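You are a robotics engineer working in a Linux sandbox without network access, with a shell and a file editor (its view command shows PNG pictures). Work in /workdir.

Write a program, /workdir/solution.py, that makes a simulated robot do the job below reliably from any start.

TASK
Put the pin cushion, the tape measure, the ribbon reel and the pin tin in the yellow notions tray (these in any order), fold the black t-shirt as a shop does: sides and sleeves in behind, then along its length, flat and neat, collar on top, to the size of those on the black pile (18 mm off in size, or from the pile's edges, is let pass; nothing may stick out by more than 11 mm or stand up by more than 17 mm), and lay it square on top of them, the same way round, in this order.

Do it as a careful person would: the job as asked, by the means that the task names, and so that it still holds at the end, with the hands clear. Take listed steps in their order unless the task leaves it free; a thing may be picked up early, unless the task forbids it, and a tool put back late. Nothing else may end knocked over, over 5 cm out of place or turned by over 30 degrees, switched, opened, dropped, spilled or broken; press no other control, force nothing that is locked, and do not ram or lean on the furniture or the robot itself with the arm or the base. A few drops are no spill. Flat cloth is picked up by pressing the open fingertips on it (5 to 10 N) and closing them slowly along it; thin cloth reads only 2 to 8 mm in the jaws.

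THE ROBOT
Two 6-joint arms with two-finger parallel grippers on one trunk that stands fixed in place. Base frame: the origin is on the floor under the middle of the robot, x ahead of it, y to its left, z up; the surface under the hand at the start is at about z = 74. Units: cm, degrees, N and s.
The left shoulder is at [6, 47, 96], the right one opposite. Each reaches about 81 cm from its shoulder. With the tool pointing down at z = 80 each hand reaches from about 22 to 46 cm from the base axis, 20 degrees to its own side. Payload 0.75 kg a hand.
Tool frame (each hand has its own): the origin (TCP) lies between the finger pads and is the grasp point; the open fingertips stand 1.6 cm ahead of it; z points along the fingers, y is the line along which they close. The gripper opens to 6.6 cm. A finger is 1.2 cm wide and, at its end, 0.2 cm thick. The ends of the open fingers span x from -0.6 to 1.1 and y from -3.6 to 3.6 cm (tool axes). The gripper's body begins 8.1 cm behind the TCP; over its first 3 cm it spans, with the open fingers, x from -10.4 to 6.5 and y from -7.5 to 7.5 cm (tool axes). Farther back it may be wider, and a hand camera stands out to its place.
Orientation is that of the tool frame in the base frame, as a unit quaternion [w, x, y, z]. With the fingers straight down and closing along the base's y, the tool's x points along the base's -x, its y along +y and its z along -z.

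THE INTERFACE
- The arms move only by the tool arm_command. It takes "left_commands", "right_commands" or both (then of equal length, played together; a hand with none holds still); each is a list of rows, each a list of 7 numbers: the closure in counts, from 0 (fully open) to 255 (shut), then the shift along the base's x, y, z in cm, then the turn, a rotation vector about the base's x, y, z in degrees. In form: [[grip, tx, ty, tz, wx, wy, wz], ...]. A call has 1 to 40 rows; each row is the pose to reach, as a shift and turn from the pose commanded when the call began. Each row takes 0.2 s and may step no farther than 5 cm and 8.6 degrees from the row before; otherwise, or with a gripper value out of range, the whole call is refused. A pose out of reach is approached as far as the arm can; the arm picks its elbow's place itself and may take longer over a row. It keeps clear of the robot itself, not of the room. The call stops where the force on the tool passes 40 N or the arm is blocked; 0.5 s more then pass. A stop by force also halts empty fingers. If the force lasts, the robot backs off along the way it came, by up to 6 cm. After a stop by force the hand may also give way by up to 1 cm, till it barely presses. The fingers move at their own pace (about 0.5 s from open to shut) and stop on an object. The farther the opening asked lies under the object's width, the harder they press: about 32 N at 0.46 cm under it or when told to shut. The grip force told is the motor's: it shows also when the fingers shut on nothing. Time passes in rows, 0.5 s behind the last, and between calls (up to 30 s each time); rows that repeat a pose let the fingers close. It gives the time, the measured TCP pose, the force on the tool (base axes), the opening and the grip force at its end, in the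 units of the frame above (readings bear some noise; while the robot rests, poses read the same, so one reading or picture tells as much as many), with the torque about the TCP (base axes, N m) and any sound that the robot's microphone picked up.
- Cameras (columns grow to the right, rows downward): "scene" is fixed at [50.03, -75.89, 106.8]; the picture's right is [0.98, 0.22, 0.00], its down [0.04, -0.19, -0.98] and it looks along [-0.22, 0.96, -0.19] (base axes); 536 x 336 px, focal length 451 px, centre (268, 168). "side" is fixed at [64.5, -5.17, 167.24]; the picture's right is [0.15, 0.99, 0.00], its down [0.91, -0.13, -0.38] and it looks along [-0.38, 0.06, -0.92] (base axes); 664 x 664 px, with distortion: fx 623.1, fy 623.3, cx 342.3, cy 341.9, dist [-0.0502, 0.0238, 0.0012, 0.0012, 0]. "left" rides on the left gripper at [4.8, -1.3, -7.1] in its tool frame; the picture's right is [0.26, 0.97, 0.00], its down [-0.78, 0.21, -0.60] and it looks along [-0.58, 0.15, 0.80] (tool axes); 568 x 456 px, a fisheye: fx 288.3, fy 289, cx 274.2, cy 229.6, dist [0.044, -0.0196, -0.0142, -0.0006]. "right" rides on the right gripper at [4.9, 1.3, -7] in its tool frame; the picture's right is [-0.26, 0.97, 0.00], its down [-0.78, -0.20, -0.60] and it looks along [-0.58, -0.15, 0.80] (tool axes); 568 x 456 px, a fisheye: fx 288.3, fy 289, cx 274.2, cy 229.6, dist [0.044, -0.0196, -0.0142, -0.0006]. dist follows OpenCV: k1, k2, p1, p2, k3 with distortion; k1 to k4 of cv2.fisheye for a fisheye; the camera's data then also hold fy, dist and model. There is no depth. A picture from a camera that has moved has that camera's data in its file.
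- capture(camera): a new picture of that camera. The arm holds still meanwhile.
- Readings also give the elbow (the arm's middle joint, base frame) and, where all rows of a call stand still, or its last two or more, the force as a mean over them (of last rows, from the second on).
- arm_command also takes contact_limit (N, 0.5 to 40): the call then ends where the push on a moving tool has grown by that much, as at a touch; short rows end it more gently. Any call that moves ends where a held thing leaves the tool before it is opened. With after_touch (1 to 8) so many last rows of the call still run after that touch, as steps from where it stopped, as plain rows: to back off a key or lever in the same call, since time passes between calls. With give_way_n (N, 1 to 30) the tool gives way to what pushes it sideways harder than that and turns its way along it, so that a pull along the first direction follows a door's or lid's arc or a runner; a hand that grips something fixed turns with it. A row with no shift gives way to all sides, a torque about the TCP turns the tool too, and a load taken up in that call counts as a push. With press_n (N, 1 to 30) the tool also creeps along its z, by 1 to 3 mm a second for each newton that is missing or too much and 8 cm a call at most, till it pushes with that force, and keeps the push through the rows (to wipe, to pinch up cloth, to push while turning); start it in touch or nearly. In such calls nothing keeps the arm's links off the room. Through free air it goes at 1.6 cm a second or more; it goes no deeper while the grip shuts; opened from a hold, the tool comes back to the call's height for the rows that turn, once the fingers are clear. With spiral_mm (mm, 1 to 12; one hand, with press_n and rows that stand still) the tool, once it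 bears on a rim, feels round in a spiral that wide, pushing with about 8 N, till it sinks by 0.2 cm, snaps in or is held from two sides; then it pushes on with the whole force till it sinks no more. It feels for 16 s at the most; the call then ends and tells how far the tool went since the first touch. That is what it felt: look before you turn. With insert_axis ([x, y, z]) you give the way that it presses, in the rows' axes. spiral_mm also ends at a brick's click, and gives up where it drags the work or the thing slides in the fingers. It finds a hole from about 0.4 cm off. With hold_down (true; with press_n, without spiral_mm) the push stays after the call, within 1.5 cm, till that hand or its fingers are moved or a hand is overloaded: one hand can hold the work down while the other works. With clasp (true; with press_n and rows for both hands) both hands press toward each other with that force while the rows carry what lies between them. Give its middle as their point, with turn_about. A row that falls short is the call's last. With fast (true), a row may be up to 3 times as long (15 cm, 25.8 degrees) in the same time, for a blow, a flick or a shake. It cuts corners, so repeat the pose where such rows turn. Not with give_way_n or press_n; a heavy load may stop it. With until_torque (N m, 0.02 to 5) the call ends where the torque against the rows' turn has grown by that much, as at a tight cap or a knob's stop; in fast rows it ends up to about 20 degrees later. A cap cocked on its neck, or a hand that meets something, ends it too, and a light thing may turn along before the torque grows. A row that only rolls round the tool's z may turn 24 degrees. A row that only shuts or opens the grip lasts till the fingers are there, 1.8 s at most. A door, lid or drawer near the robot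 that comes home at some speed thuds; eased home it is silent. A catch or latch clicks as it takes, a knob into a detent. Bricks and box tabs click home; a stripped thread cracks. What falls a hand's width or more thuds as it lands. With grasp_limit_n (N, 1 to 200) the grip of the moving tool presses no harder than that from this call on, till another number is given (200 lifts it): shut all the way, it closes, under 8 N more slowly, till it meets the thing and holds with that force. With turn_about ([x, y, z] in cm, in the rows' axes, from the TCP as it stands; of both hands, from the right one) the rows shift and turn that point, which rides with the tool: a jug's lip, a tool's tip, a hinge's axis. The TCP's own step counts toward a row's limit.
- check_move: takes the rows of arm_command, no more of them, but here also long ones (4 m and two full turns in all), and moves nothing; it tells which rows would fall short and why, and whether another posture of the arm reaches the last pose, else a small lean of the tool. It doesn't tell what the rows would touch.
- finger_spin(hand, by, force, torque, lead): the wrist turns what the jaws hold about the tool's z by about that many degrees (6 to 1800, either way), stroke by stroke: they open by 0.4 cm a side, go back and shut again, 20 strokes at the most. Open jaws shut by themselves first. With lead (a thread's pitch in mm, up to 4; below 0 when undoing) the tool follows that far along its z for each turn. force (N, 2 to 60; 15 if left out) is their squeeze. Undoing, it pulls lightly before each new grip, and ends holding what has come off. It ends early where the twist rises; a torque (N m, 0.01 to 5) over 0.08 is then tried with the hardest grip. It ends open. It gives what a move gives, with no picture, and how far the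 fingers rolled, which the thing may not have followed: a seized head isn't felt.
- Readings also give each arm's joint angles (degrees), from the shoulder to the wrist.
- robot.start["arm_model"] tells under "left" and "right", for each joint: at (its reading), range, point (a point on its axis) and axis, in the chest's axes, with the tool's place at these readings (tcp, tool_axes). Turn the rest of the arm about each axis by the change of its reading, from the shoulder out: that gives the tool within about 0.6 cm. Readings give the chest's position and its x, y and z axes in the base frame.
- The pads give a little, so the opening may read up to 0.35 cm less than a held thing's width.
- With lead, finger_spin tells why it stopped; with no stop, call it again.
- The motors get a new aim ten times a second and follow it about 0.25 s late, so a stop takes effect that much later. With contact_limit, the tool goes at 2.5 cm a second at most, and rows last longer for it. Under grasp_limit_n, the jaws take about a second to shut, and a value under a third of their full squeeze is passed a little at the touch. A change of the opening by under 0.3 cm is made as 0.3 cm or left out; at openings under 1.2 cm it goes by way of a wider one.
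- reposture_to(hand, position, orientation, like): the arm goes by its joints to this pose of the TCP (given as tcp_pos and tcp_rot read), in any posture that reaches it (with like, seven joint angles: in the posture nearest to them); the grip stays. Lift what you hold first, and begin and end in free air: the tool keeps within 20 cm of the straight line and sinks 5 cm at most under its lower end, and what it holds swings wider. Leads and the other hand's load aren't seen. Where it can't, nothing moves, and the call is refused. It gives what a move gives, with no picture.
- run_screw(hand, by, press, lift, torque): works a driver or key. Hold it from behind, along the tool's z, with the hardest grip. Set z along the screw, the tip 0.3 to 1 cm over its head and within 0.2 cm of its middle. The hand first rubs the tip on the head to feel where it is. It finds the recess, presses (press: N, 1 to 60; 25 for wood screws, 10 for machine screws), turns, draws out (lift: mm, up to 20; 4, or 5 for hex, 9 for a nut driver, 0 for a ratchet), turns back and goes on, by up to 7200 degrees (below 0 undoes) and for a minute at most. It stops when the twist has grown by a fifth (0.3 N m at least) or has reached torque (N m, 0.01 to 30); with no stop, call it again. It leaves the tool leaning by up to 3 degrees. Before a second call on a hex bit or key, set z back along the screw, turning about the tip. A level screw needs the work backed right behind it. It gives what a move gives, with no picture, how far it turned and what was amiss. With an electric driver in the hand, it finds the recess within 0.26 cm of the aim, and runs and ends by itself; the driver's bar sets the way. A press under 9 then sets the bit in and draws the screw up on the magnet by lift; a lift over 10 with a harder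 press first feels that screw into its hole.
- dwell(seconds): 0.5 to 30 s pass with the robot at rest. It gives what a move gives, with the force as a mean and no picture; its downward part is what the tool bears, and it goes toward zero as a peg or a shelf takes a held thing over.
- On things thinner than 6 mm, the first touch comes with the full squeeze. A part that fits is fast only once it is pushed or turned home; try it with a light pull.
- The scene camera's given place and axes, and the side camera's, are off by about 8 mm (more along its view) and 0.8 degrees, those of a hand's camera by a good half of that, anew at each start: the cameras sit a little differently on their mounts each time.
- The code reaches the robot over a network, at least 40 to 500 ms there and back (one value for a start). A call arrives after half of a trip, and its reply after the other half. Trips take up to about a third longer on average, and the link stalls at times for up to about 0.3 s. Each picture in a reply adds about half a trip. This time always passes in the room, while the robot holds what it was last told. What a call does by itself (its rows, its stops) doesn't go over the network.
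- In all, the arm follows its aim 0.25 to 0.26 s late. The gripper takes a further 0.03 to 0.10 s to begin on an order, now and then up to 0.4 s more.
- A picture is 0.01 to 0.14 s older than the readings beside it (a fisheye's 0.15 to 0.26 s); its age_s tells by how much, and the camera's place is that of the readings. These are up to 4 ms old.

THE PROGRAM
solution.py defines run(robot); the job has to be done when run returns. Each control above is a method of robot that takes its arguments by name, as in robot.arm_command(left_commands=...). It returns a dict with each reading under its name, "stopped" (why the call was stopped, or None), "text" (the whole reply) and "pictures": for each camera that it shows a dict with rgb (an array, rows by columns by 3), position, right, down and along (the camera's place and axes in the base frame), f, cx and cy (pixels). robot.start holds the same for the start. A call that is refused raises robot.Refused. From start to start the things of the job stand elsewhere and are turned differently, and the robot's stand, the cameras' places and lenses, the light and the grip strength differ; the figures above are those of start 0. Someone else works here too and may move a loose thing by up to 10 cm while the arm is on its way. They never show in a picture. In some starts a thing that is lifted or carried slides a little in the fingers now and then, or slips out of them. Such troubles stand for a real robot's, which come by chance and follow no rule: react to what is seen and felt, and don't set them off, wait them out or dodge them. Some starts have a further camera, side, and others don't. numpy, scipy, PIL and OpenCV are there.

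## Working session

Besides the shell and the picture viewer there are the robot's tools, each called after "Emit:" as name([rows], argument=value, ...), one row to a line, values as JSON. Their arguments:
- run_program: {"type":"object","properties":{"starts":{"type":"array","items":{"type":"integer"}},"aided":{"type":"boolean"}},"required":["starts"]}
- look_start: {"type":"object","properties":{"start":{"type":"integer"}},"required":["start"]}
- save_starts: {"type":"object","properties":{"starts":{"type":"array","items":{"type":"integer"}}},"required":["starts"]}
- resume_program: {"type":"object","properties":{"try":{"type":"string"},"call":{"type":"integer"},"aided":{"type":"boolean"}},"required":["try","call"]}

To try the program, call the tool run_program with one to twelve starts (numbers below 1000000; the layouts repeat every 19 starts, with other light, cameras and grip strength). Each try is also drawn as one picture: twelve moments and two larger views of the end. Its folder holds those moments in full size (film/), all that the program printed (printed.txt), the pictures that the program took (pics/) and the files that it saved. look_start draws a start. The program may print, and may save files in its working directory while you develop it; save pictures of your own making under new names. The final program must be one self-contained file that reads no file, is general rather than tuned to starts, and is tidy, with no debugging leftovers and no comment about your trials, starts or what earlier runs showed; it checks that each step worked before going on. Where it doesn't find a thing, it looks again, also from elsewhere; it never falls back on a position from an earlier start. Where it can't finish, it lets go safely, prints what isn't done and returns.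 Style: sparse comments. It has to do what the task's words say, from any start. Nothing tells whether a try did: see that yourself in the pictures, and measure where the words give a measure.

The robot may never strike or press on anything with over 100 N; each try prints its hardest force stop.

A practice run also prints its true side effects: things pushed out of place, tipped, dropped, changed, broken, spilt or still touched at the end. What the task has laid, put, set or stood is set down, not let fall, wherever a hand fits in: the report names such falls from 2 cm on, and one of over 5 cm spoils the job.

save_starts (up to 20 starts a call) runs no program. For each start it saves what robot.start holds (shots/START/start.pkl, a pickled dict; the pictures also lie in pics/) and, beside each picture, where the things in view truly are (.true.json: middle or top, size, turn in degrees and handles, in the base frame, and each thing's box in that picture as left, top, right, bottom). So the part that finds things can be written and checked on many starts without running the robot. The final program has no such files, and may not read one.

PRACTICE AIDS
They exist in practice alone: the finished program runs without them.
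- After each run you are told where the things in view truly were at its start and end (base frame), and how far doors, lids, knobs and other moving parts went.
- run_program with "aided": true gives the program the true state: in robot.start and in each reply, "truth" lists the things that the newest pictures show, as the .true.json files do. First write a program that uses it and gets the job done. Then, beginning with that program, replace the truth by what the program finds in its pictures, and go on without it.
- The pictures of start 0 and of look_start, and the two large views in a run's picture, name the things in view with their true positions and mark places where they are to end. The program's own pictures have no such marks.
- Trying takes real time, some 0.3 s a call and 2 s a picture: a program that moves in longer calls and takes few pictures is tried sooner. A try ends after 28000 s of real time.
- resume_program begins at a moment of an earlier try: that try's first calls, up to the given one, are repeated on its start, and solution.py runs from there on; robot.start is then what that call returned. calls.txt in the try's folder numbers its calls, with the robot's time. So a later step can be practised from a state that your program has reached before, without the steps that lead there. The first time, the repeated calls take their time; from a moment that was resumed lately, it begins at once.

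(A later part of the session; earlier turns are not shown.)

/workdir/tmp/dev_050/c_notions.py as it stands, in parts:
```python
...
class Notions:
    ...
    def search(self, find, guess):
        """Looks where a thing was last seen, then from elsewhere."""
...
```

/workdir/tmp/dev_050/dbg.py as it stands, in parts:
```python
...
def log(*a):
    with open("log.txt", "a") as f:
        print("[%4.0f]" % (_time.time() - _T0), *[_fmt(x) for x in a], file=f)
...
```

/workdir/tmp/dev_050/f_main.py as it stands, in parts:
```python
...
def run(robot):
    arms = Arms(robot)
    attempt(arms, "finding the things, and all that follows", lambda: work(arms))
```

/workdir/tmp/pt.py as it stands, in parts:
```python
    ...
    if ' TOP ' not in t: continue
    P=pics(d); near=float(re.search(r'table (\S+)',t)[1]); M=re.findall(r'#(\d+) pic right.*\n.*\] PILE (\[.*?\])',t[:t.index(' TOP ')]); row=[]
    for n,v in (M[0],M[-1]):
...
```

```bash
cd /workdir; cat dev/f_main.py; grep -v " pic " runs/050_start3018/log.txt | cut -c1-200 | sed -n '/#95 /,/#162/p'
```

```text
# ---------------------------------------------------------------- the job

def attempt(arms, what, step):
    """Does a step and takes the hands clear; if it fails, says so and returns False."""
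    try:
        try:
            step()
        finally:
            arms.withdraw()
    except Exception as trouble:
        log("FAILED", what, __import__("traceback").format_exc())
        print("Not done: %s (%s)" % (what, trouble))
        return False
    return True


def work(arms):
    eyes = Eyes(arms)
    pictures = eyes.calibrate()
    near, left_end = table_edges(pictures)
    notions = Notions(arms, eyes, pictures, near, left_end)
    shirt = Stacker(arms, eyes, notions, pictures, near, left_end)
    keep(arms=arms, eyes=eyes, notions=notions, cloth=shirt, pile=shirt.pile)
    arms.rest("right")
    if attempt(arms, "putting the notions in the tray, and all that follows", notions.clear_away):
        attempt(arms, "folding the shirt and laying it on the pile", shirt.stack)
        attempt(arms, "putting the pile back", shirt.pile.put_back)
    if attempt(arms, "putting the tray back", notions.put_back_tray):
        attempt(arms, "keeping the notions in the tray", lambda: notions.clear_away(aside=False))
    log("END"); shirt.pile.sight()
    side_shot(arms)
    side_shot(arms, "scene")


def run(robot):
    arms = Arms(robot)
    attempt(arms, "finding the things, and all that follows", lambda: work(arms))
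[ 259] #95 t=159.1 l 6 to [34.0, 32.0, 104.0] tilt 0 err [-0.0, 0.3, 0.4] F [2, 0, 1] w 6.59   
[ 261] #96 t=161.3 r 7 to [54.4, -23.7, 103.0] tilt 4 err [0.3, -0.3, 0.7] F [-5, -3, -2] w 6.59   
[ 263] ANY right [51.4, -12.1] False
[ 267] #98 t=165.1 r 12 to [52.5, -13.2, 73.9] tilt 0 err [-0.3, 0.3, 0.7] F [1, 0, 2] w 5.51   
[ 269] #99 t=166.2 r 1 to [52.5, -13.2, 73.5] tilt 0 err [-0.3, 0.3, 0.7] F [0, 0, 1] w 5.51   
[ 271] #100 t=167.2 r 1 to [52.5, -13.2, 73.1] tilt 0 err [-0.3, 0.3, 1.0] F [-4, -4, 7] w 5.51   
[ 291] #101 t=169.3 r 6 to [52.5, -13.2, 73.4] tilt 0 err [-0.1, 0.4, 1.0] F [-4, -2, 0] w 0.27 {'grasp_limit_n': 200}  
[ 291] TOUCH right 57.48 0.74 -0.76
[ 291] STEP
[ 437] #102 t=178.5 r 40 to [41.0, -48.8, 91.0] tilt 14 err [0.3, 3.4, 2.6] F [0, 0, 1] w 0.24   
[ 437] #102 t=178.5 l 40 to [44.0, 5.0, 104.0] tilt 13 err [-0.2, 2.3, -0.2] F [-3, 3, -2] w 6.59   
[ 455] #103 t=179.9 r 3 to [41.0, -48.8, 91.0] tilt 14 err [-0.3, 0.4, 0.3] F [0, 0, -1] w 0.24   
[ 455] #103 t=179.9 l 3 to [44.0, 5.0, 104.0] tilt 13 err [0.2, 0.5, -0.2] F [-4, 4, -3] w 6.59   
[ 460] LOWEST left [44.8, -13.6]
[ 583] #105 t=189.5 r 40 to [41.0, -29.8, 85.0] tilt 26 err [0.7, 3.9, 1.8] F [2, 2, -2] w 0.24   
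[ 583] #105 t=189.5 l 40 to [44.0, 5.0, 104.0] tilt 13 err [-0.3, 3.3, 0.0] F [-5, 4, -2] w 6.59   
[ 603] #106 t=191.0 r 3 to [41.0, -29.8, 85.0] tilt 26 err [-0.1, 0.3, 0.7] F [2, 1, -1] w 0.24   
[ 603] #106 t=191.0 l 3 to [44.0, 5.0, 104.0] tilt 13 err [0.3, 0.4, 0.2] F [-4, 4, -2] w 6.59   
[ 608] LOWEST left [44.2, 2.6]
[ 661] #108 t=195.8 l 17 to [44.0, 1.1, 73.9] tilt 5 err [0.3, 0.4, 0.2] F [-1, 1, 7] w 5.7   
[ 684] #109 t=197.8 l 6 to [44.0, 1.1, 74.2] tilt 5 err [0.3, 0.6, -0.1] F [0, 0, 0] w 0.19 {'grasp_limit_n': 200}  
[ 684] TOUCH left 59.59 0.0 0.01
[ 684] SPAN 35.47
[ 783] #110 t=206.3 l 38 to [41.0, 48.8, 91.0] tilt 14 err [0.0, 0.6, -0.4] F [-1, 0, 0] w 0.16   
[ 783] #110 t=206.3 r 38 to [44.0, -5.0, 104.0] tilt 13 err [0.0, 0.1, 0.3] F [-4, -4, -2] w 6.59   
[ 789] LOWEST right [43.9, 9.5]
[ 831] #112 t=210.5 r 14 to [43.7, 11.0, 73.9] tilt 35 err [0.0, 0.7, 1.8] F [-3, -3, 6] w 5.7   
[ 855] #113 t=212.6 r 6 to [43.7, 11.0, 74.2] tilt 35 err [-0.1, 0.8, 1.5] F [0, 0, 1] w 0.32 {'grasp_limit_n': 200}  
[ 855] TOUCH right 69.19 0.0 -0.8
[ 855] SPAN 42.45
[ 965] #114 t=221.1 r 38 to [41.0, -48.8, 91.0] tilt 14 err [-0.4, 0.4, 0.4] F [0, 0, 0] w 0.3   
[ 965] #114 t=221.1 l 38 to [44.0, 5.0, 104.0] tilt 13 err [0.3, 0.5, 0.2] F [-4, 3, -3] w 6.59   
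[ 972] LOWEST left [49.3, -1.6]
[1021] #116 t=225.7 l 16 to [49.1, -3.1, 74.0] tilt 32 err [0.3, 0.2, 0.6] F [-5, 5, 4] w 5.67   
[1034] #117 t=226.8 l 1 to [49.1, -3.1, 73.6] tilt 32 err [0.5, 0.1, 1.0] F [-6, 6, 8] w 5.67   
[1061] #118 t=229.3 l 6 to [49.1, -3.1, 73.9] tilt 32 err [0.7, 0.2, 0.7] F [3, -3, 0] w 0.19 {'grasp_limit_n': 200}  
[1061] TOUCH left 66.11 0.42 -0.37
[1061] SPAN 51.2
[1081] #119 t=231.2 l 5 to [49.1, -3.1, 92.0] tilt 32 err [0.1, 0.4, -0.1] F [0, -1, -3] w 0.19   
[1081] #119 t=231.2 r 5 to [41.0, -48.8, 92.0] tilt 14 err [-0.1, 0.3, 0.7] F [0, 1, -2] w 0.3   
[1153] #120 t=237.8 l 29 to [37.5, 25.6, 76.0] tilt 9 err [-0.1, 0.4, -0.4] F [-2, 0, 1] w 0.19   
[1153] #120 t=237.8 r 29 to [37.5, -25.6, 76.0] tilt 9 err [-0.2, 0.2, 0.7] F [-2, -2, 2] w 0.3   
[1171] #121 t=239.5 l 3 to [37.5, 25.6, 83.0] tilt 9 err [0.2, 0.4, 0.0] F [0, 1, -1] w 3.97   
[1171] #121 t=239.5 r 3 to [37.5, -25.6, 83.0] tilt 9 err [-0.1, 0.3, 0.5] F [0, 1, -2] w 4.0   
[1171] STEP
[1183] #122 t=242.3 l 10 to [39.0, 14.0, 112.0] tilt 2 err [0.2, 0.3, -0.0] F [-3, 4, -4] w 6.59   
[1183] #122 t=242.3 r 10 to [39.0, -14.0, 112.0] tilt 2 err [-0.1, 0.3, 0.3] F [-3, -3, -3] w 6.59   
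[1190] hem? []
[1190] diagonal? {'left': [34.3, 25.4], 'right': [34.3, -26.2]} 23.7 6.3 [] [[2.46, [37.0, 20.0], [34.3, 25.4]], [1.33, [45.4, -19.0], [49.3, -17.5]]]
[1193] #126 t=246.0 l 6 to [34.0, 32.0, 104.0] tilt 0 err [0.3, 0.5, 0.2] F [1, -1, 1] w 6.59   
[1196] #127 t=248.1 r 6 to [39.5, -2.9, 103.0] tilt 8 err [-0.1, 0.3, 0.6] F [-3, -4, -2] w 6.59   
[1198] ANY right [56.2, -2.5] False
[1208] #129 t=251.7 r 11 to [54.8, -2.1, 74.0] tilt 32 err [0.4, 0.3, 1.7] F [-3, -4, 7] w 5.59   
[1238] #130 t=253.7 r 6 to [54.8, -2.1, 74.3] tilt 32 err [0.4, 0.4, 1.4] F [2, 4, 2] w 0.35 {'grasp_limit_n': 200}  
[1238] TOUCH right 66.31 0.0 -0.74
[1238] STEP
[1347] #131 t=262.0 r 37 to [41.0, -48.8, 91.0] tilt 14 err [-0.2, 0.3, 0.1] F [0, 1, -1] w 0.35   
[1347] #131 t=262.0 l 37 to [44.0, 5.0, 104.0] tilt 13 err [0.2, 0.4, -0.0] F [-4, 4, -2] w 6.59   
[1353] LOWEST left [40.6, -5.2]
[1388] #133 t=265.8 l 12 to [41.4, -6.5, 73.9] tilt 17 err [0.3, 0.1, 0.8] F [-3, 6, 9] w 5.7   
[1416] #134 t=268.4 l 6 to [41.4, -6.5, 74.2] tilt 17 err [-0.1, -0.2, 0.6] F [2, -5, 3] w 0.24 {'grasp_limit_n': 200}  
[1416] TOUCH left 64.12 0.0 -0.02
[1416] SPAN 47.03
[1435] #135 t=270.2 l 5 to [41.4, -6.5, 92.0] tilt 19 err [-0.0, 0.1, -0.3] F [0, -1, -2] w 0.24   
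[1435] #135 t=270.2 r 5 to [41.0, -48.8, 92.0] tilt 14 err [-0.1, 0.2, 0.8] F [1, 0, -2] w 0.35   
[1496] #136 t=276.9 l 29 to [37.5, 23.5, 76.0] tilt 9 err [0.3, 0.5, -0.1] F [-2, 1, 1] w 0.24   
[1496] #136 t=276.9 r 29 to [37.5, -23.5, 76.0] tilt 9 err [0.1, 0.1, 1.0] F [-1, -1, 1] w 0.32   
[1510] #137 t=278.7 l 3 to [37.5, 23.5, 83.0] tilt 9 err [0.1, 0.4, 0.2] F [0, 0, -2] w 4.05   
[1510] #137 t=278.7 r 3 to [37.5, -23.5, 83.0] tilt 9 err [0.2, 0.2, 0.9] F [-1, 0, -2] w 4.02   
[1510] STEP
[1518] #138 t=281.5 l 10 to [39.0, 14.0, 112.0] tilt 2 err [0.3, 0.7, -0.3] F [-4, 4, -3] w 6.59   
[1518] #138 t=281.5 r 10 to [39.0, -14.0, 112.0] tilt 2 err [-0.2, 0.3, 0.7] F [-3, -4, -4] w 6.59   
[1524] hem? []
[1524] diagonal? {'left': [36.1, 26.0], 'right': [35.8, -27.4]} 22.33 3.73 [] [[3.39, [45.7, 12.8], [38.8, 24.5]], [1.06, [47.5, -19.9], [51.7, -17.2]]]
[1526] #142 t=285.2 r 6 to [34.0, -32.0, 104.0] tilt 0 err [-0.1, 0.1, 1.0] F [2, 2, 0] w 6.59   
[1526] ANY left [38.8, 24.5] True
[1532] #143 t=288.7 l 13 to [37.8, 23.4, 74.2] tilt 0 err [0.3, 0.3, 0.1] F [0, 1, 8] w 5.59   
[1553] #144 t=291.2 l 6 to [37.8, 23.4, 74.5] tilt 0 err [0.1, 0.4, -0.1] F [2, -1, 0] w 0.54 {'grasp_limit_n': 200}  
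[1553] TOUCH left 39.6 0.0 0.02
[1553] STEP
[1619] #145 t=300.1 l 40 to [41.0, 48.8, 91.0] tilt 14 err [0.4, -2.5, 2.0] F [0, 0, 1] w 0.51   
[1619] #145 t=300.1 r 40 to [44.0, -5.0, 104.0] tilt 13 err [-0.3, -1.7, 0.5] F [-4, -4, -2] w 6.59   
[1630] #146 t=301.6 l 3 to [41.0, 48.8, 91.0] tilt 14 err [-0.2, 0.5, -0.7] F [-2, -1, 0] w 0.51   
[1630] #146 t=301.6 r 3 to [44.0, -5.0, 104.0] tilt 13 err [-0.1, 0.3, 0.6] F [-3, -4, -3] w 6.59   
[1634] LOWEST right [40.3, 2.9]
[1663] #148 t=305.8 r 14 to [40.8, 4.3, 73.9] tilt 11 err [0.0, 0.7, 1.4] F [-4, -6, 10] w 5.62   
[1680] #149 t=307.9 r 6 to [40.8, 4.3, 74.2] tilt 11 err [-0.4, 0.9, 1.1] F [0, 1, 4] w 0.46 {'grasp_limit_n': 200}  
[1680] TOUCH right 62.0 0.0 -0.53
[1680] SPAN 48.51
[1696] #150 t=309.8 l 5 to [41.0, 48.8, 92.0] tilt 14 err [0.0, 0.4, 0.1] F [0, 0, -2] w 0.51   
[1696] #150 t=309.8 r 5 to [40.8, 4.3, 92.0] tilt 14 err [-0.4, 0.1, 0.4] F [0, 1, -2] w 0.43   
[1766] #151 t=316.5 l 29 to [37.5, 24.3, 76.0] tilt 9 err [0.2, 0.3, 0.1] F [-2, 0, 1] w 0.49   
[1766] #151 t=316.5 r 29 to [37.5, -24.3, 76.0] tilt 9 err [-0.1, 0.2, 0.6] F [-3, -1, 2] w 0.43   
[1818] #152 t=322.8 l 3 to [37.5, 24.3, 83.0] tilt 9 err [0.0, 0.5, 0.1] F [0, 0, -1] w 3.97   
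[1818] #152 t=322.8 r 3 to [37.5, -24.3, 83.0] tilt 9 err [0.1, 0.2, 1.0] F [0, 1, -2] w 4.02   
[1818] STEP
[1824] #153 t=325.6 l 10 to [39.0, 14.0, 112.0] tilt 2 err [0.2, 0.5, -0.3] F [-3, 3, -3] w 6.59   
[1824] #153 t=325.6 r 10 to [39.0, -14.0, 112.0] tilt 2 err [0.1, 0.3, 0.8] F [-5, -4, -2] w 6.59   
[1830] hem? []
[1830] diagonal? {'left': [34.3, 28.1], 'right': [37.3, -25.6]} 23.51 12.06 [12.16, -21.44] [[7.8, [46.0, 14.0], [58.3, 14.9]], [2.12, [41.5, -19.9], [46.6, -17.5]]]
[1839] #157 t=330.9 l 14 to [57.3, 13.6, 74.0] tilt 17 err [0.3, 0.6, 0.4] F [-4, 2, 6] w 5.7   
[1839] #157 t=330.9 r 14 to [37.4, -24.0, 74.2] tilt 0 err [-0.0, -0.0, 0.8] F [-1, -3, 13] w 5.64   
[1859] #158 t=333.0 l 6 to [57.3, 13.6, 74.3] tilt 17 err [0.3, 0.5, 0.2] F [-2, 1, 1] w 0.32 {'grasp_limit_n': 200}  
[1859] #158 t=333.0 r 6 to [37.4, -24.0, 74.5] tilt 0 err [-0.2, 0.2, 0.5] F [0, 1, 1] w 0.46 {'grasp_limit_n': 200}  
[1859] TOUCH left 61.22 0.0 -0.08
[1859] TOUCH right 38.95 0.0 -0.43
[1875] #159 t=334.9 l 5 to [57.3, 13.6, 92.0] tilt 19 err [0.4, 0.3, -0.6] F [0, 0, -1] w 0.32   
[1875] #159 t=334.9 r 5 to [37.4, -24.0, 92.0] tilt 0 err [-0.2, 0.2, 0.3] F [0, 0, -2] w 0.46   
[1933] #160 t=342.0 l 31 to [37.5, 21.6, 76.0] tilt 9 err [0.0, 0.5, 0.1] F [-1, 1, 1] w 0.32   
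[1933] #160 t=342.0 r 31 to [37.5, -21.6, 76.0] tilt 9 err [0.0, -0.0, 0.4] F [-1, -2, 1] w 0.46   
[1945] #161 t=343.6 l 3 to [37.5, 21.6, 83.0] tilt 9 err [0.1, 0.6, 0.1] F [0, 0, -2] w 4.02   
[1945] #161 t=343.6 r 3 to [37.5, -21.6, 83.0] tilt 9 err [0.0, -0.0, 0.6] F [0, 1, -2] w 3.94   
[1945] STEP
[1978] #162 t=346.6 l 10 to [39.0, 14.0, 112.0] tilt 2 err [0.3, 0.5, 0.1] F [-3, 3, -4] w 6.59   
```

View /workdir/runs/050_start3018/film.png

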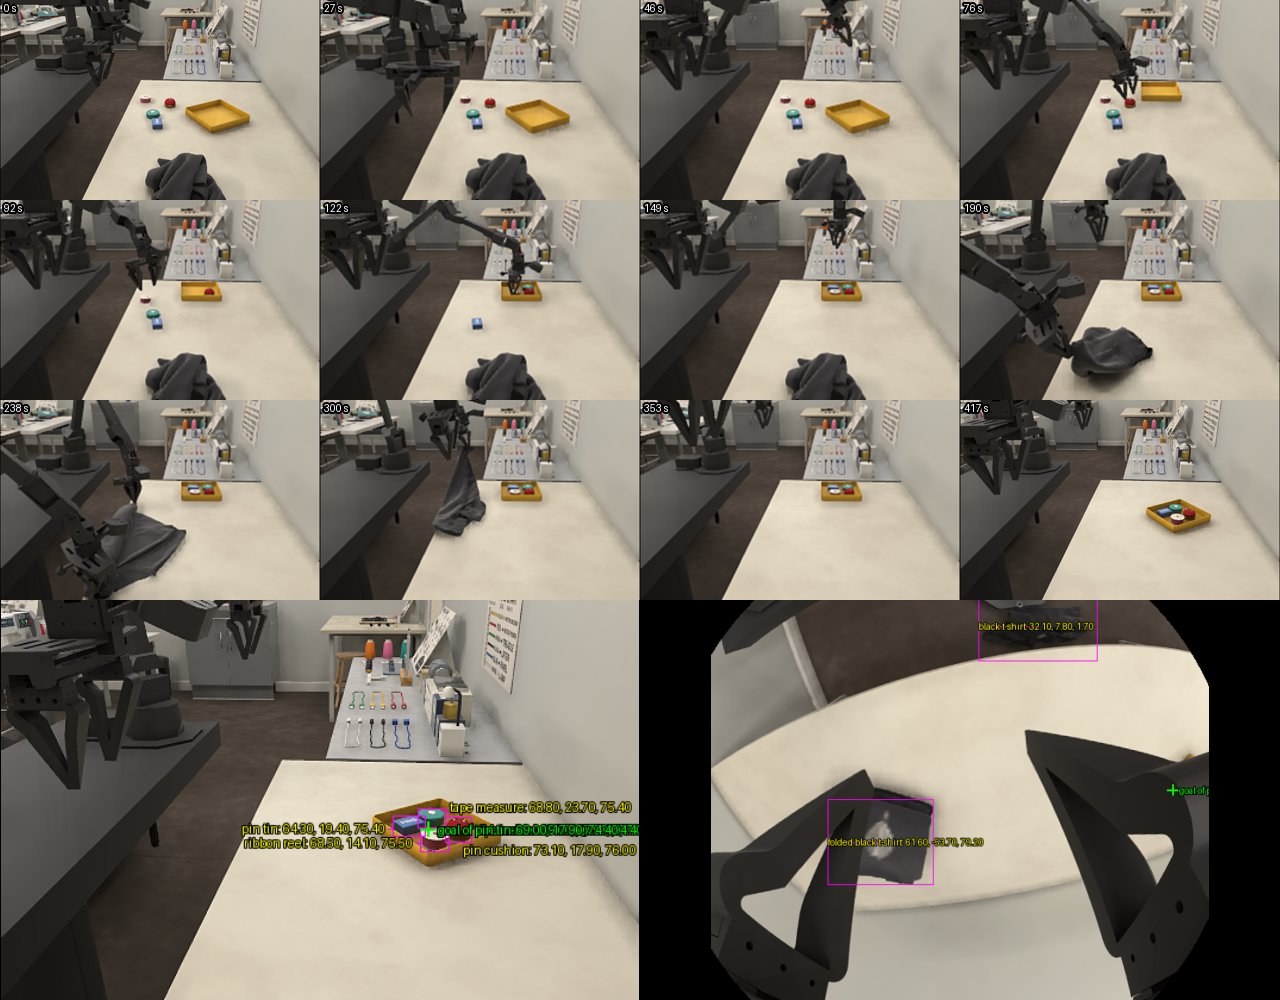

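```bash
cd /workdir; ls runs/050_start3018/film; cat tmp/h.py | head -50; B="17 82 -42 42" H=330 C=4 python tmp/h.py 050_start3018:all
```

```text
00_0s.png
01_27s.png
02_46s.png
03_76s.png
04_92s.png
05_122s.png
06_149s.png
07_190s.png
08_238s.png
09_300s.png
10_353s.png
11_417s.png
"""h.py run[:call|:all|:a-b]... : merged hand-camera top views of surveys (left+right picture pairs)"""
exec(open('tmp/ld.py').read())
ims=[]
box=[float(v) for v in os.environ.get('B','17 77 -32 32').split()]
ch=Chart(*box,(box[1]-box[0])/float(os.environ.get('H',420)))
for a in sys.argv[1:]:
    d,_,n=a.partition(':'); P=pics('runs/'+d)
    pairs=[k for k in sorted(P) if k>30 and P[k].hand=='right' and k-1 in P and P[k-1].hand=='left' and P[k].place[2]>TABLE+30]
    if n=='all': pairs=pairs[1:]
    elif '-' in n: pairs=[k for k in pairs if int(n.split('-')[0])<=k<=int(n.split('-')[1])]
    else: pairs=[k for k in pairs if k<=int(n or 9999)][-1:]
    for k1 in pairs:
        ks=[k1-1,k1]
        views=[P[k].top(ch,TABLE+.3) for k in ks]
        w=[s*1.0/(1+np.linalg.norm(ch.xy-P[k].place[:2],axis=-1))**6*(1+1e4*~dark(c)) for k,(c,s) in zip(ks,views)]
        c=np.where((w[0]>w[1])[...,None],views[0][0],views[1][0])
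        im=show(c*1.6,views[0][1]|views[-1][1],.8)
        if ch.x.shape[0]>280: grid(im,ch)
        t=P[k1].truth.get('black t-shirt')
        if t and 'own_corners' in t:
            for i,q in enumerate(t['own_corners']+[t['neck']]): cv2.putText(im,'0123N'[i],tuple((px(ch,q)+[-4,4]).tolist()),0,.42,(0,160,0) if i in (0,3) else (255,0,200),1)
        cv2.putText(im,'%s:%d'%(d[9:],k1),(20,22),0,.45,(255,0,0)); ims.append(im)
cv2.imwrite('tmp/a.png',tile(ims,int(os.environ.get('C',3))))
```

```bash
cd /workdir; cat dev/a_motion.py
```

```text
"""Clears the notions into their tray, folds the black t-shirt and lays it on the pile.

Poses are those of the fingertips, in the base frame, in cm and degrees.
"""
from itertools import combinations, product

import cv2
import numpy as np
from scipy import ndimage
from scipy.optimize import least_squares
from scipy.spatial.transform import Rotation as Rot

HANDS = ("left", "right")
SIDE = {"left": 1.0, "right": -1.0}
SHOULDER = {h: np.array([6.0, 47.0 * SIDE[h], 96.0]) for h in HANDS}
UPPER_ARM, FOREARM, HAND, TIP, JAWS = 30.58, 30.0, 20.0, 1.6, 6.6
SOFTNESS = np.array([0, 0.025, 0.009, 0.1, 0.04, 0])
FRICTION = np.array([0.05, 0.8, 0.35, 0.2, 0.2, 0.1])
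OPEN, SHUT, EMPTY = 0.0, 255.0, 0.075
STILL = (None, None, None)
TABLE = 74.0
UP = np.array([0.0, 0.0, 1.0])
SQUARE = np.array([[1, 1], [1, -1], [-1, -1], [-1, 1]])
DOWN = Rot.from_matrix(np.diag([-1.0, 1.0, -1.0]))


class Trouble(Exception):
    """A step that could not be done."""


# ---------------------------------------------------------------- geometry

def norm(v):
    return float(np.linalg.norm(v))


def unit(v):
    return np.asarray(v, float) / (norm(v) + 1e-12)


def heading(v):
    return float(np.degrees(np.arctan2(v[1], v[0])))


def along(angle):
    return np.stack([np.cos(np.radians(angle)), np.sin(np.radians(angle))], -1)


def turned(points, angle):
    c, s = along(angle)
    return np.asarray(points, float) @ np.array([[c, s], [-s, c]])


def wrap(angle, period=360.0):
    return (angle + period / 2) % period - period / 2


def at(xy, z):
    return np.array([xy[0], xy[1], z], float)


def other(hand):
    return HANDS[1 - HANDS.index(hand)]


def radial(hand, p):
    return heading(np.asarray(p)[:2] - SHOULDER[hand][:2])


def distance(hand, p):
    return norm(np.asarray(p)[:2] - SHOULDER[hand][:2])


def swing(toward, tilt):
    c, s = along(toward)
    return Rot.from_rotvec(np.radians(tilt) * np.array([s, -c, 0.0]))


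def tool(yaw=0.0, tilt=0.0, toward=None):
    """Fingers down and closing across the heading yaw, then swung by tilt toward a heading."""
    return swing(yaw if toward is None else toward, tilt) * Rot.from_euler("z", yaw, degrees=True) * DOWN


def counts(width):
    return float(np.clip(SHUT * (1 - width / JAWS), OPEN, SHUT))


# ---------------------------------------------------------------- arms

class Posture:
    """The arm's joints for a fingertip pose; spare is the reach left over."""

    def __init__(self, hand, tip, rot):
        x, y, z = rot.as_matrix().T
        shoulder, wrist = SHOULDER[hand], tip - (HAND + TIP) * z
        w = wrist - shoulder
        r, d = np.hypot(w[0], w[1]), norm(w)
        lowest = np.radians(81.0)
        if np.arctan2(r, w[2]) > lowest:
            spare = FOREARM - np.hypot(max(r - UPPER_ARM * np.sin(lowest), 0.0), w[2] - UPPER_ARM * np.cos(lowest))
        else:
            spare = UPPER_ARM + FOREARM - d
        self.spare = min(spare, d - 14.0)
        cos = min((UPPER_ARM ** 2 + d * d - FOREARM ** 2) / (2 * UPPER_ARM * d), 1.0)
        upper = np.arctan2(r, w[2]) - np.arccos(cos)
        out, side = np.array([w[0], w[1], 0.0]) / r, np.array([-w[1], w[0], 0.0]) / r
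        elbow = shoulder + UPPER_ARM * (np.sin(upper) * out + np.cos(upper) * UP)
        fore = unit(wrist - elbow)
        under = fore[2] * out - (fore @ out) * UP
        twist = np.arctan2(z @ side, z @ under)
        hinge = np.cos(twist) * side - np.sin(twist) * under
        roll = np.arctan2(hinge @ x, hinge @ y)
        bend = np.arccos(fore[2]) - upper
        self.angles = np.degrees([np.arctan2(w[1], w[0]), upper, bend, twist, np.arccos(np.clip(fore @ z, -1, 1)), roll])
        self.axes = np.array([UP, side, side, fore, hinge, z])
        self.pivots = np.array([shoulder, shoulder, elbow, wrist, wrist, wrist])
        self.tip, self.rot = tip, rot

    def lack(self, margin=1.2):
        """How far the pose lies outside what the arm does with ease."""
        twist, pitch, roll = self.angles[3:]
        beyond = max(18 - pitch, pitch - 119, 0) + max(abs(twist) - 100, 0) + max(abs(roll) - 165, 0)
        return max(margin - self.spare, 0) + 0.3 * beyond

    def response(self, point):
        """Turn and shift of a point of the hand for one degree of each joint."""
        return np.radians(self.axes.T), np.radians(np.cross(self.axes, point - self.pivots).T)

    def changed(self, by):
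        """The fingertip pose after small changes of the joints."""
        turn, shift = self.response(self.tip)
        return self.tip + shift @ by, Rot.from_rotvec(turn @ by) * self.rot

    def sag(self):
        """How far the soft joints give under the hand's weight."""
        lever = self.tip - self.rot.apply([0, 0, 14.0]) - self.pivots
        return SOFTNESS * (np.cross(lever, -UP) * self.axes).sum(1)


def leaning(hand, tip, rot, margin=1.2):
    """The orientation rot, swung toward or away from the shoulder no more than the reach demands."""
    toward = radial(hand, tip)
    best, least = rot, np.inf
    for tilt in sorted(np.arange(-60.0, 100.0, 1.5), key=abs):
        swung = swing(toward, tilt) * rot
        lack = Posture(hand, tip, swung).lack(margin)
        if lack == 0:
            return swung
        if lack < least:
            best, least = swung, lack
    return best


def between(start, goal, step, turn):
    """Evenly spaced rows from start (left out) to goal, within the given shift and turn."""
    n, turns = 1, {}
    for h, (p, r, _) in goal.items():
        turns[h] = (r * start[h][1].inv()).as_rotvec()
        shift = norm(p - start[h][0]) + TIP * norm(turns[h])
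        n = max(n, int(np.ceil(shift / step)), int(np.ceil(np.degrees(norm(turns[h])) / turn)))
    return [{h: (p + s * (goal[h][0] - p), Rot.from_rotvec(s * turns[h]) * r, g + s * (goal[h][2] - g))
             for h, (p, r, g) in start.items()} for s in np.arange(1, n) / n] + [goal]


class Arms:
    """Moves the fingertips through waypoints, allowing for the joints' offsets, sag and friction."""

    def __init__(self, robot):
        self.robot = robot
        self.reply = robot.start
        self.offsets = {h: np.zeros(6) for h in HANDS}
        self.grip = {h: OPEN for h in HANDS}
        self.level, self.touches = {h: 0.0 for h in HANDS}, {h: [] for h in HANDS}
        self.aim, self.sent, self.lead, self.unsure = {}, {}, {}, set()
        for h in HANDS:
            self.take_over(h)

    def take_over(self, hand):
        """Goes on from where the hand has got to."""
        posture = Posture(hand, *self.reading(hand))
        self.aim[hand], self.sent[hand] = self.pose(hand), posture.changed(-posture.sag())
        self.lead[hand] = np.zeros(6)
        self.unsure.add(hand)

    def pin_down(self, hand):
        """After a move through free air, what the hand misses by tells the pose that was really commanded."""
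        (tip, rot), (aim, aim_rot), (sent, sent_rot) = self.pose(hand), self.aim[hand], self.sent[hand]
        self.sent[hand] = sent + tip - aim, rot * aim_rot.inv() * sent_rot
        self.unsure.remove(hand)

    def reading(self, hand):
        w, x, y, z = self.reply[hand + "_tcp_rot"]
        rot = Rot.from_quat([x, y, z, w])
        return np.array(self.reply[hand + "_tcp_pos"], float) + rot.apply([0, 0, TIP]), rot

    def pose(self, hand):
        """The reading, less what is known of its error."""
        tip, rot = Posture(hand, *self.reading(hand)).changed(self.offsets[hand])
        return tip - self.level[hand] * UP, rot

    def tip(self, hand):
        return self.pose(hand)[0]

    def width(self, hand):
        return float(self.reply[hand + "_gripper_width"])

    def force(self, hand):
        return np.array(self.reply[hand + "_force"], float)

    def move(self, paths, step=4.2, turn=7.5, rest=0, lean=True, **options):
        """paths: per hand, waypoints (tip, rot, grip), where None keeps the value before. True if all were reached."""
        rows = [{h: (*self.aim[h], self.grip[h]) for h in paths}]
        for i in range(max(map(len, paths.values()))):
            goal = {}
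            for h, path in paths.items():
                point = path[i] if i < len(path) else STILL
                p, r, g = (old if new is None else new for new, old in zip(point, rows[-1][h]))
                p = np.asarray(p, float)
                goal[h] = (p, leaning(h, p, r) if lean and (point[0] is not None or point[1] is not None) else r, g)
            for row in between(rows[-1], goal, step, turn):
                if lean and row is not goal:
                    row = {h: (p, leaning(h, p, r, 0.6), g) for h, (p, r, g) in row.items()}
                rows += between(rows[-1], row, 4.6, 8.0)
        sent = [{h: (*self.sent[h], self.grip[h]) for h in paths}]
        angles = {h: Posture(h, *self.aim[h]).angles for h in paths}
        for row in rows[1:] + rest * rows[-1:]:
            command = {}
            for h, (p, r, g) in row.items():
                posture = Posture(h, p, r)
                self.lead[h] = np.clip(self.lead[h] + wrap(posture.angles - angles[h]) / 0.3, -1, 1)
                angles[h], self.aim[h] = posture.angles, (p, r)
                p, r = posture.changed(FRICTION * self.lead[h] - posture.sag() - self.offsets[h])
                command[h] = (p + self.level[h] * UP, r, g)
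            sent += between(sent[-1], command, 4.95, 8.55)
        done = all(self.play(sent[first:first + 40], options) for first in range(1, len(sent), 40))
        for h in paths:
            if not done:
                self.take_over(h)
            elif h in self.unsure and self.aim[h][0][2] > TABLE + 9 and norm(self.aim[h][0] - rows[0][h][0]) > 4:
                self.pin_down(h)
        return done

    def play(self, rows, options):
        commands = {}
        for h in rows[0]:
            p0, r0 = self.sent[h]
            tcp0 = p0 - r0.apply([0, 0, TIP])
            commands[h + "_commands"] = [
                np.r_[g, p - r.apply([0, 0, TIP]) - tcp0, (r * r0.inv()).as_rotvec(degrees=True)].tolist()
                for p, r, g in (row[h] for row in rows)]
        self.reply = self.robot.arm_command(**commands, **options)
        done = not self.reply["stopped"] and "out of reach" not in self.reply["text"]
        for h, (p, r, self.grip[h]) in rows[-1].items():
            tip, rot = self.reading(h)
            self.sent[h] = p, r
            done &= norm(tip - p) < 4.5 and (rot * r.inv()).magnitude() < np.radians(11)
        return done

    def go(self, hand, tip=None, rot=None, grip=None, **options):
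        return self.move({hand: [(tip, rot, grip)]}, **options)

    def reach(self, hand, tip, rot=None, grip=None, within=0.35):
        """Goes to a place and makes up for what is left of the way."""
        done = self.go(hand, tip, rot, grip, step=3.0)
        miss = tip - self.tip(hand)
        if done and norm(miss) > within:
            done = self.go(hand, tip + np.clip(miss, -1, 1))
        return done

    def stiffness(self, hand):
        return 700 / distance(hand, self.aim[hand][0])

    def bear_on(self, paths, force):
        """Plays paths that end on a surface and sinks or rises till each hand bears on it lightly; returns how far each sank."""
        sunk = dict.fromkeys(paths, 0.0)
        done = self.move(paths)
        for _ in range(4):
            felt = {h: self.force(h)[2] for h in paths}
            steps = {h: (4.5 if felt[h] < force else 11 - felt[h]) / self.stiffness(h) for h in paths if not force <= felt[h] < 15}
            if done and steps:
                done = self.move({h: [(self.aim[h][0] - steps[h] * UP, None, None)] for h in steps})
                sunk.update({h: sunk[h] + steps[h] for h in steps})
        return sunk

    def note_touch(self, hand, higher):
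        """The table was felt that much higher than expected; the hand's heights follow the recent touches."""
        self.touches[hand].append(self.level[hand] + higher)
        change = float(np.clip(np.median(self.touches[hand][-7:]), -1, 1)) - self.level[hand]
        self.level[hand] += change
        self.aim[hand] = self.aim[hand][0] - change * UP, self.aim[hand][1]

    def rest(self, hand):
        """Lifts the open hand and brings it to its own side, by the joints if the straight way is barred."""
        tip, rot = np.array([34.0, 32 * SIDE[hand], 104.0]), tool()
        lifted = at(self.aim[hand][0], max(self.aim[hand][0][2], TABLE + 16))
        if not self.move({hand: [(lifted, None, None), (tip, rot, OPEN)]}):
            self.reply = self.robot.reposture_to(
                hand=hand, position=(tip + TIP * UP).tolist(), orientation=np.roll(rot.as_quat(), 1).tolist(),
                like=list(self.robot.start[hand + "_joint angles"]))
            self.take_over(hand)

    def withdraw(self):
        """Sets down whatever the hands hold and takes them clear."""
        for h in HANDS:
            if self.grip[h] == SHUT:
                if self.width(h) > EMPTY:
                    self.go(h, at(self.aim[h][0], TABLE + 1), contact_limit=10)
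                self.go(h, grip=OPEN)
        for h in sorted(HANDS, key=lambda h: -self.aim[h][0][2]):
            self.rest(h)
```

View /workdir/tmp/a.png

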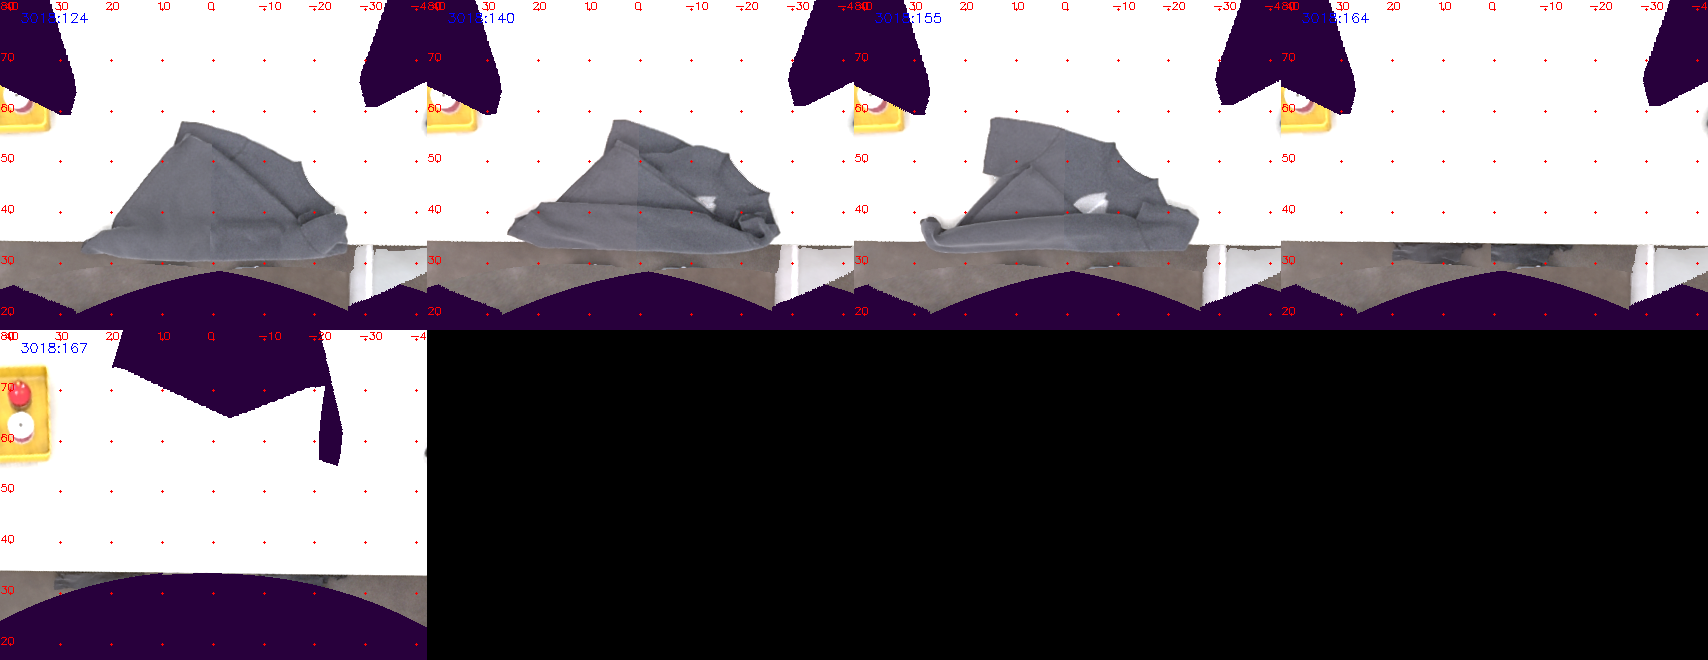

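```bash
cd /workdir; cat > tmp/sl.py <<'E'
import glob,re,subprocess,sys,os
NEAR={0:18.75,1:23.25,2:23.5,3:24,4:29.25,5:28.6,6:24,7:29.5,8:29,9:24.25,10:28.75,11:29,12:23.75,13:23.6,14:28.75,15:29.5,16:34,17:30,18:24.25}
args=[]
for d in sorted(glob.glob('runs/049_*')+glob.glob('runs/050_*')):
    s=int(d.split('start')[1]); L=open(d+'/log.txt').read().split('\n')
    for i,l in enumerate(L):
        if 'hem? [[' in l:
            k=[int(re.search(r'#(\d+) pic',m).group(1)) for m in L[:i] if ' pic right' in m][-1]
            prev=[m for m in L[:i] if ' l ' in m and ', 76.0]' in m]
            print(d[5:],NEAR[s%19],k,l[l.index('hem?'):][:60], prev[-1][prev[-1].index('#'):][:50] if prev else '')
            if NEAR[s%19]>28: args.append('%s:%d'%(d[5:],k))
subprocess.run(['python','tmp/h.py']+args[:20],env={**os.environ,'B':'17 82 -42 42','H':'285','C':'5'})
E
python tmp/sl.py
```

```text
049_start2015 23.25 118 hem? [[0.2, [54.75, -1.6], -14.28, 17.03], [0.2, [54.75, -1. #114 t=186.4 l 31 to [27.0, 21.4, 76.0] tilt 9 err
049_start2016 23.5 139 hem? [[0.7, [66.1, 3.2], 1.04, 16.5], [0.7, [66.1, 3.2], 1.0 #135 t=224.3 l 31 to [31.5, 27.3, 76.0] tilt 9 err
049_start2016 23.5 184 hem? [[0.82, [61.6, 4.7], 8.43, 16.38], [0.7, [61.45, 4.55], #180 t=319.4 l 30 to [28.0, 22.5, 76.0] tilt 9 err
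049_start2018 29.25 135 hem? [[0.15, [61.7, 2.45], 6.06, 17.05], [0.02, [61.55, 2.3] #131 t=221.5 l 30 to [32.5, 21.0, 76.0] tilt 9 err
049_start2018 29.25 178 hem? [[0.25, [58.7, 2.0], 13.3, 16.95], [0.25, [58.7, 2.0],  #174 t=313.5 l 32 to [32.5, 23.2, 76.0] tilt 9 err
049_start2020 24 120 hem? [[0.25, [59.1, -4.15], -1.01, 16.95], [0.25, [59.1, -4. #116 t=222.7 l 31 to [27.5, 22.9, 76.0] tilt 9 err
049_start2022 29 171 hem? [[1.83, [63.8, 0.8], 5.62, 18.39], [1.83, [63.8, 0.8],  #167 t=333.1 l 31 to [32.5, 11.1, 76.0] tilt 9 err
049_start2022 29 241 hem? [[0.71, [47.0, -25.15], -89.48, 16.5], [0.57, [47.45, - #237 t=499.0 l 29 to [32.5, 8.7, 76.0] tilt 9 err 
049_start2022 29 346 hem? [[0.1, [64.25, 1.4], -0.5, 17.1], [0.1, [64.25, 1.4], - #342 t=714.7 l 30 to [32.5, 20.6, 76.0] tilt 9 err
049_start2022 29 373 hem? [[0.14, [61.1, -0.25], -5.96, 17.34], [0.14, [61.1, -0. #369 t=783.2 l 31 to [32.5, 23.7, 76.0] tilt 9 err
049_start2024 28.75 143 hem? [[0.49, [61.9, -10.75], -11.92, 16.71], [0.13, [61.6, - #139 t=243.7 l 31 to [32.2, 12.4, 76.0] tilt 9 err
049_start2024 28.75 149 hem? [[0.06, [59.8, -0.55], 1.49, 17.26], [0.06, [59.8, -0.5 #139 t=243.7 l 31 to [32.2, 12.4, 76.0] tilt 9 err
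049_start2025 29 124 hem? [[0.57, [59.35, 2.0], 7.25, 16.63], [0.57, [59.35, 2.0] #120 t=222.7 l 31 to [32.2, 22.6, 76.0] tilt 9 err
049_start2025 29 162 hem? [[0.48, [60.55, -1.75], 5.15, 16.72], [0.35, [60.4, -1. #158 t=316.9 l 31 to [32.2, 23.8, 76.0] tilt 9 err
049_start2026 23.75 299 hem? [[0.7, [59.0, -0.1], -0.52, 16.5], [0.7, [59.0, -0.1],  #295 t=645.7 l 31 to [27.2, 22.3, 76.0] tilt 9 err
049_start2028 28.75 153 hem? [[0.44, [61.3, 1.55], 6.68, 16.76], [0.3, [61.15, 1.4], #149 t=301.3 l 31 to [32.2, 23.8, 76.0] tilt 9 err
049_start2028 28.75 199 hem? [[0.7, [63.4, -2.95], 7.84, 16.5], [0.7, [63.4, -2.95], #195 t=415.8 l 30 to [32.2, 20.7, 76.0] tilt 9 err
049_start2028 28.75 227 hem? [[0.08, [62.2, 0.35], -3.48, 17.28], [0.08, [62.2, 0.35 #223 t=481.6 l 31 to [32.2, 23.8, 76.0] tilt 9 err
049_start2029 29.5 123 hem? [[0.63, [60.7, -0.85], -9.38, 16.57], [0.63, [60.7, -0. #119 t=218.3 l 30 to [33.0, 23.1, 76.0] tilt 9 err
049_start2029 29.5 151 hem? [[0.55, [64.6, 0.95], -1.03, 16.65], [0.55, [64.6, 0.95 #147 t=287.6 l 30 to [33.0, 22.9, 76.0] tilt 9 err
049_start2030 34 109 hem? [[0.5, [60.85, -4.15], -4.64, 16.7], [0.5, [60.85, -4.1 #105 t=170.8 l 29 to [37.5, 23.7, 76.0] tilt 9 err
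049_start2030 34 174 hem? [[0.38, [65.05, -2.8], 2.56, 16.82], [0.38, [65.05, -2. #170 t=305.8 l 28 to [37.5, 21.5, 76.0] tilt 9 err
049_start2030 34 220 hem? [[0.05, [64.15, -1.3], 4.51, 17.15], [0.05, [64.15, -1. #216 t=405.4 l 29 to [37.5, 21.6, 76.0] tilt 9 err
049_start2031 30 157 hem? [[1.84, [58.6, -8.8], -10.51, 18.92], [1.84, [58.6, -8. #153 t=299.1 l 31 to [33.8, 11.9, 76.0] tilt 9 err
049_start2031 30 236 hem? [[1.27, [45.55, 16.85], 48.32, 16.47], [1.91, [45.1, 16 #232 t=484.8 l 29 to [33.8, 25.7, 76.0] tilt 9 err
049_start2031 30 261 hem? [[0.55, [67.3, -6.55], -0.52, 16.65], [0.55, [67.3, -6. #257 t=542.3 l 30 to [33.8, 12.3, 76.0] tilt 9 err
049_start2031 30 267 hem? [[0.4, [58.9, -0.4], -0.51, 16.8], [0.4, [58.9, -0.4],  #257 t=542.3 l 30 to [33.8, 12.3, 76.0] tilt 9 err
049_start2031 30 304 hem? [[0.53, [63.85, 0.35], -3.09, 16.67], [0.53, [63.85, 0. #300 t=637.2 l 32 to [33.8, 24.0, 76.0] tilt 9 err
050_start3002 18.75 132 hem? [[0.06, [59.15, -4.45], -1.49, 17.26], [0.2, [59.0, -4. #128 t=252.8 l 30 to [27.0, 23.8, 76.0] tilt 9 err
050_start3003 23.25 118 hem? [[0.09, [58.3, 1.7], -1.51, 17.11], [0.1, [58.3, 2.0],  #114 t=196.1 l 31 to [27.0, 23.1, 76.0] tilt 9 err
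050_start3005 24 128 hem? [[0.25, [63.35, -0.25], 0.0, 16.95], [0.25, [63.35, 0.0 #124 t=216.4 l 29 to [28.0, 25.3, 76.0] tilt 9 err
050_start3007 28.6 161 hem? [[0.35, [61.0, 1.7], 4.59, 16.85], [0.32, [61.0, 2.0],  #157 t=294.7 l 31 to [32.2, 23.3, 76.0] tilt 9 err
050_start3009 29.5 129 hem? [[0.52, [63.2, -0.85], -3.61, 16.68], [0.54, [63.2, -0. #125 t=230.7 l 30 to [33.2, 21.4, 76.0] tilt 9 err
050_start3010 29 123 hem? [[0.99, [60.05, -1.45], -7.98, 16.21], [0.5, [59.6, -0. #119 t=190.6 l 31 to [32.5, 24.1, 76.0] tilt 9 err
050_start3011 24.25 116 hem? [[0.38, [64.0, -1.9], -2.56, 16.82], [0.1, [63.7, -1.3] #112 t=206.1 l 31 to [28.0, 24.4, 76.0] tilt 9 err
050_start3015 23.6 122 hem? [[0.23, [59.5, -5.05], -3.04, 16.97], [0.09, [59.35, -4 #118 t=221.8 l 31 to [27.0, 23.7, 76.0] tilt 9 err
050_start3016 28.75 113 hem? [[0.1, [66.7, 0.8], 0.5, 17.1], [0.09, [66.7, 1.1], 1.5 #109 t=217.6 l 29 to [32.2, 25.7, 76.0] tilt 9 err
050_start3016 28.75 119 hem? [[0.09, [58.9, -0.1], -1.51, 17.11], [0.1, [58.9, 0.2], #109 t=217.6 l 29 to [32.2, 25.7, 76.0] tilt 9 err
050_start3017 29.5 146 hem? [[0.81, [64.0, -2.65], -11.62, 16.39], [0.64, [63.7, -2 #142 t=266.6 l 30 to [33.0, 19.8, 76.0] tilt 9 err
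050_start3017 29.5 152 hem? [[0.83, [59.95, -1.15], -2.63, 16.37], [0.7, [59.8, -0. #142 t=266.6 l 30 to [33.0, 19.8, 76.0] tilt 9 err
050_start3017 29.5 245 hem? [[0.18, [60.7, 0.05], 5.06, 17.02], [0.15, [60.7, 0.35] #241 t=477.8 l 29 to [33.0, 24.0, 76.0] tilt 9 err
```

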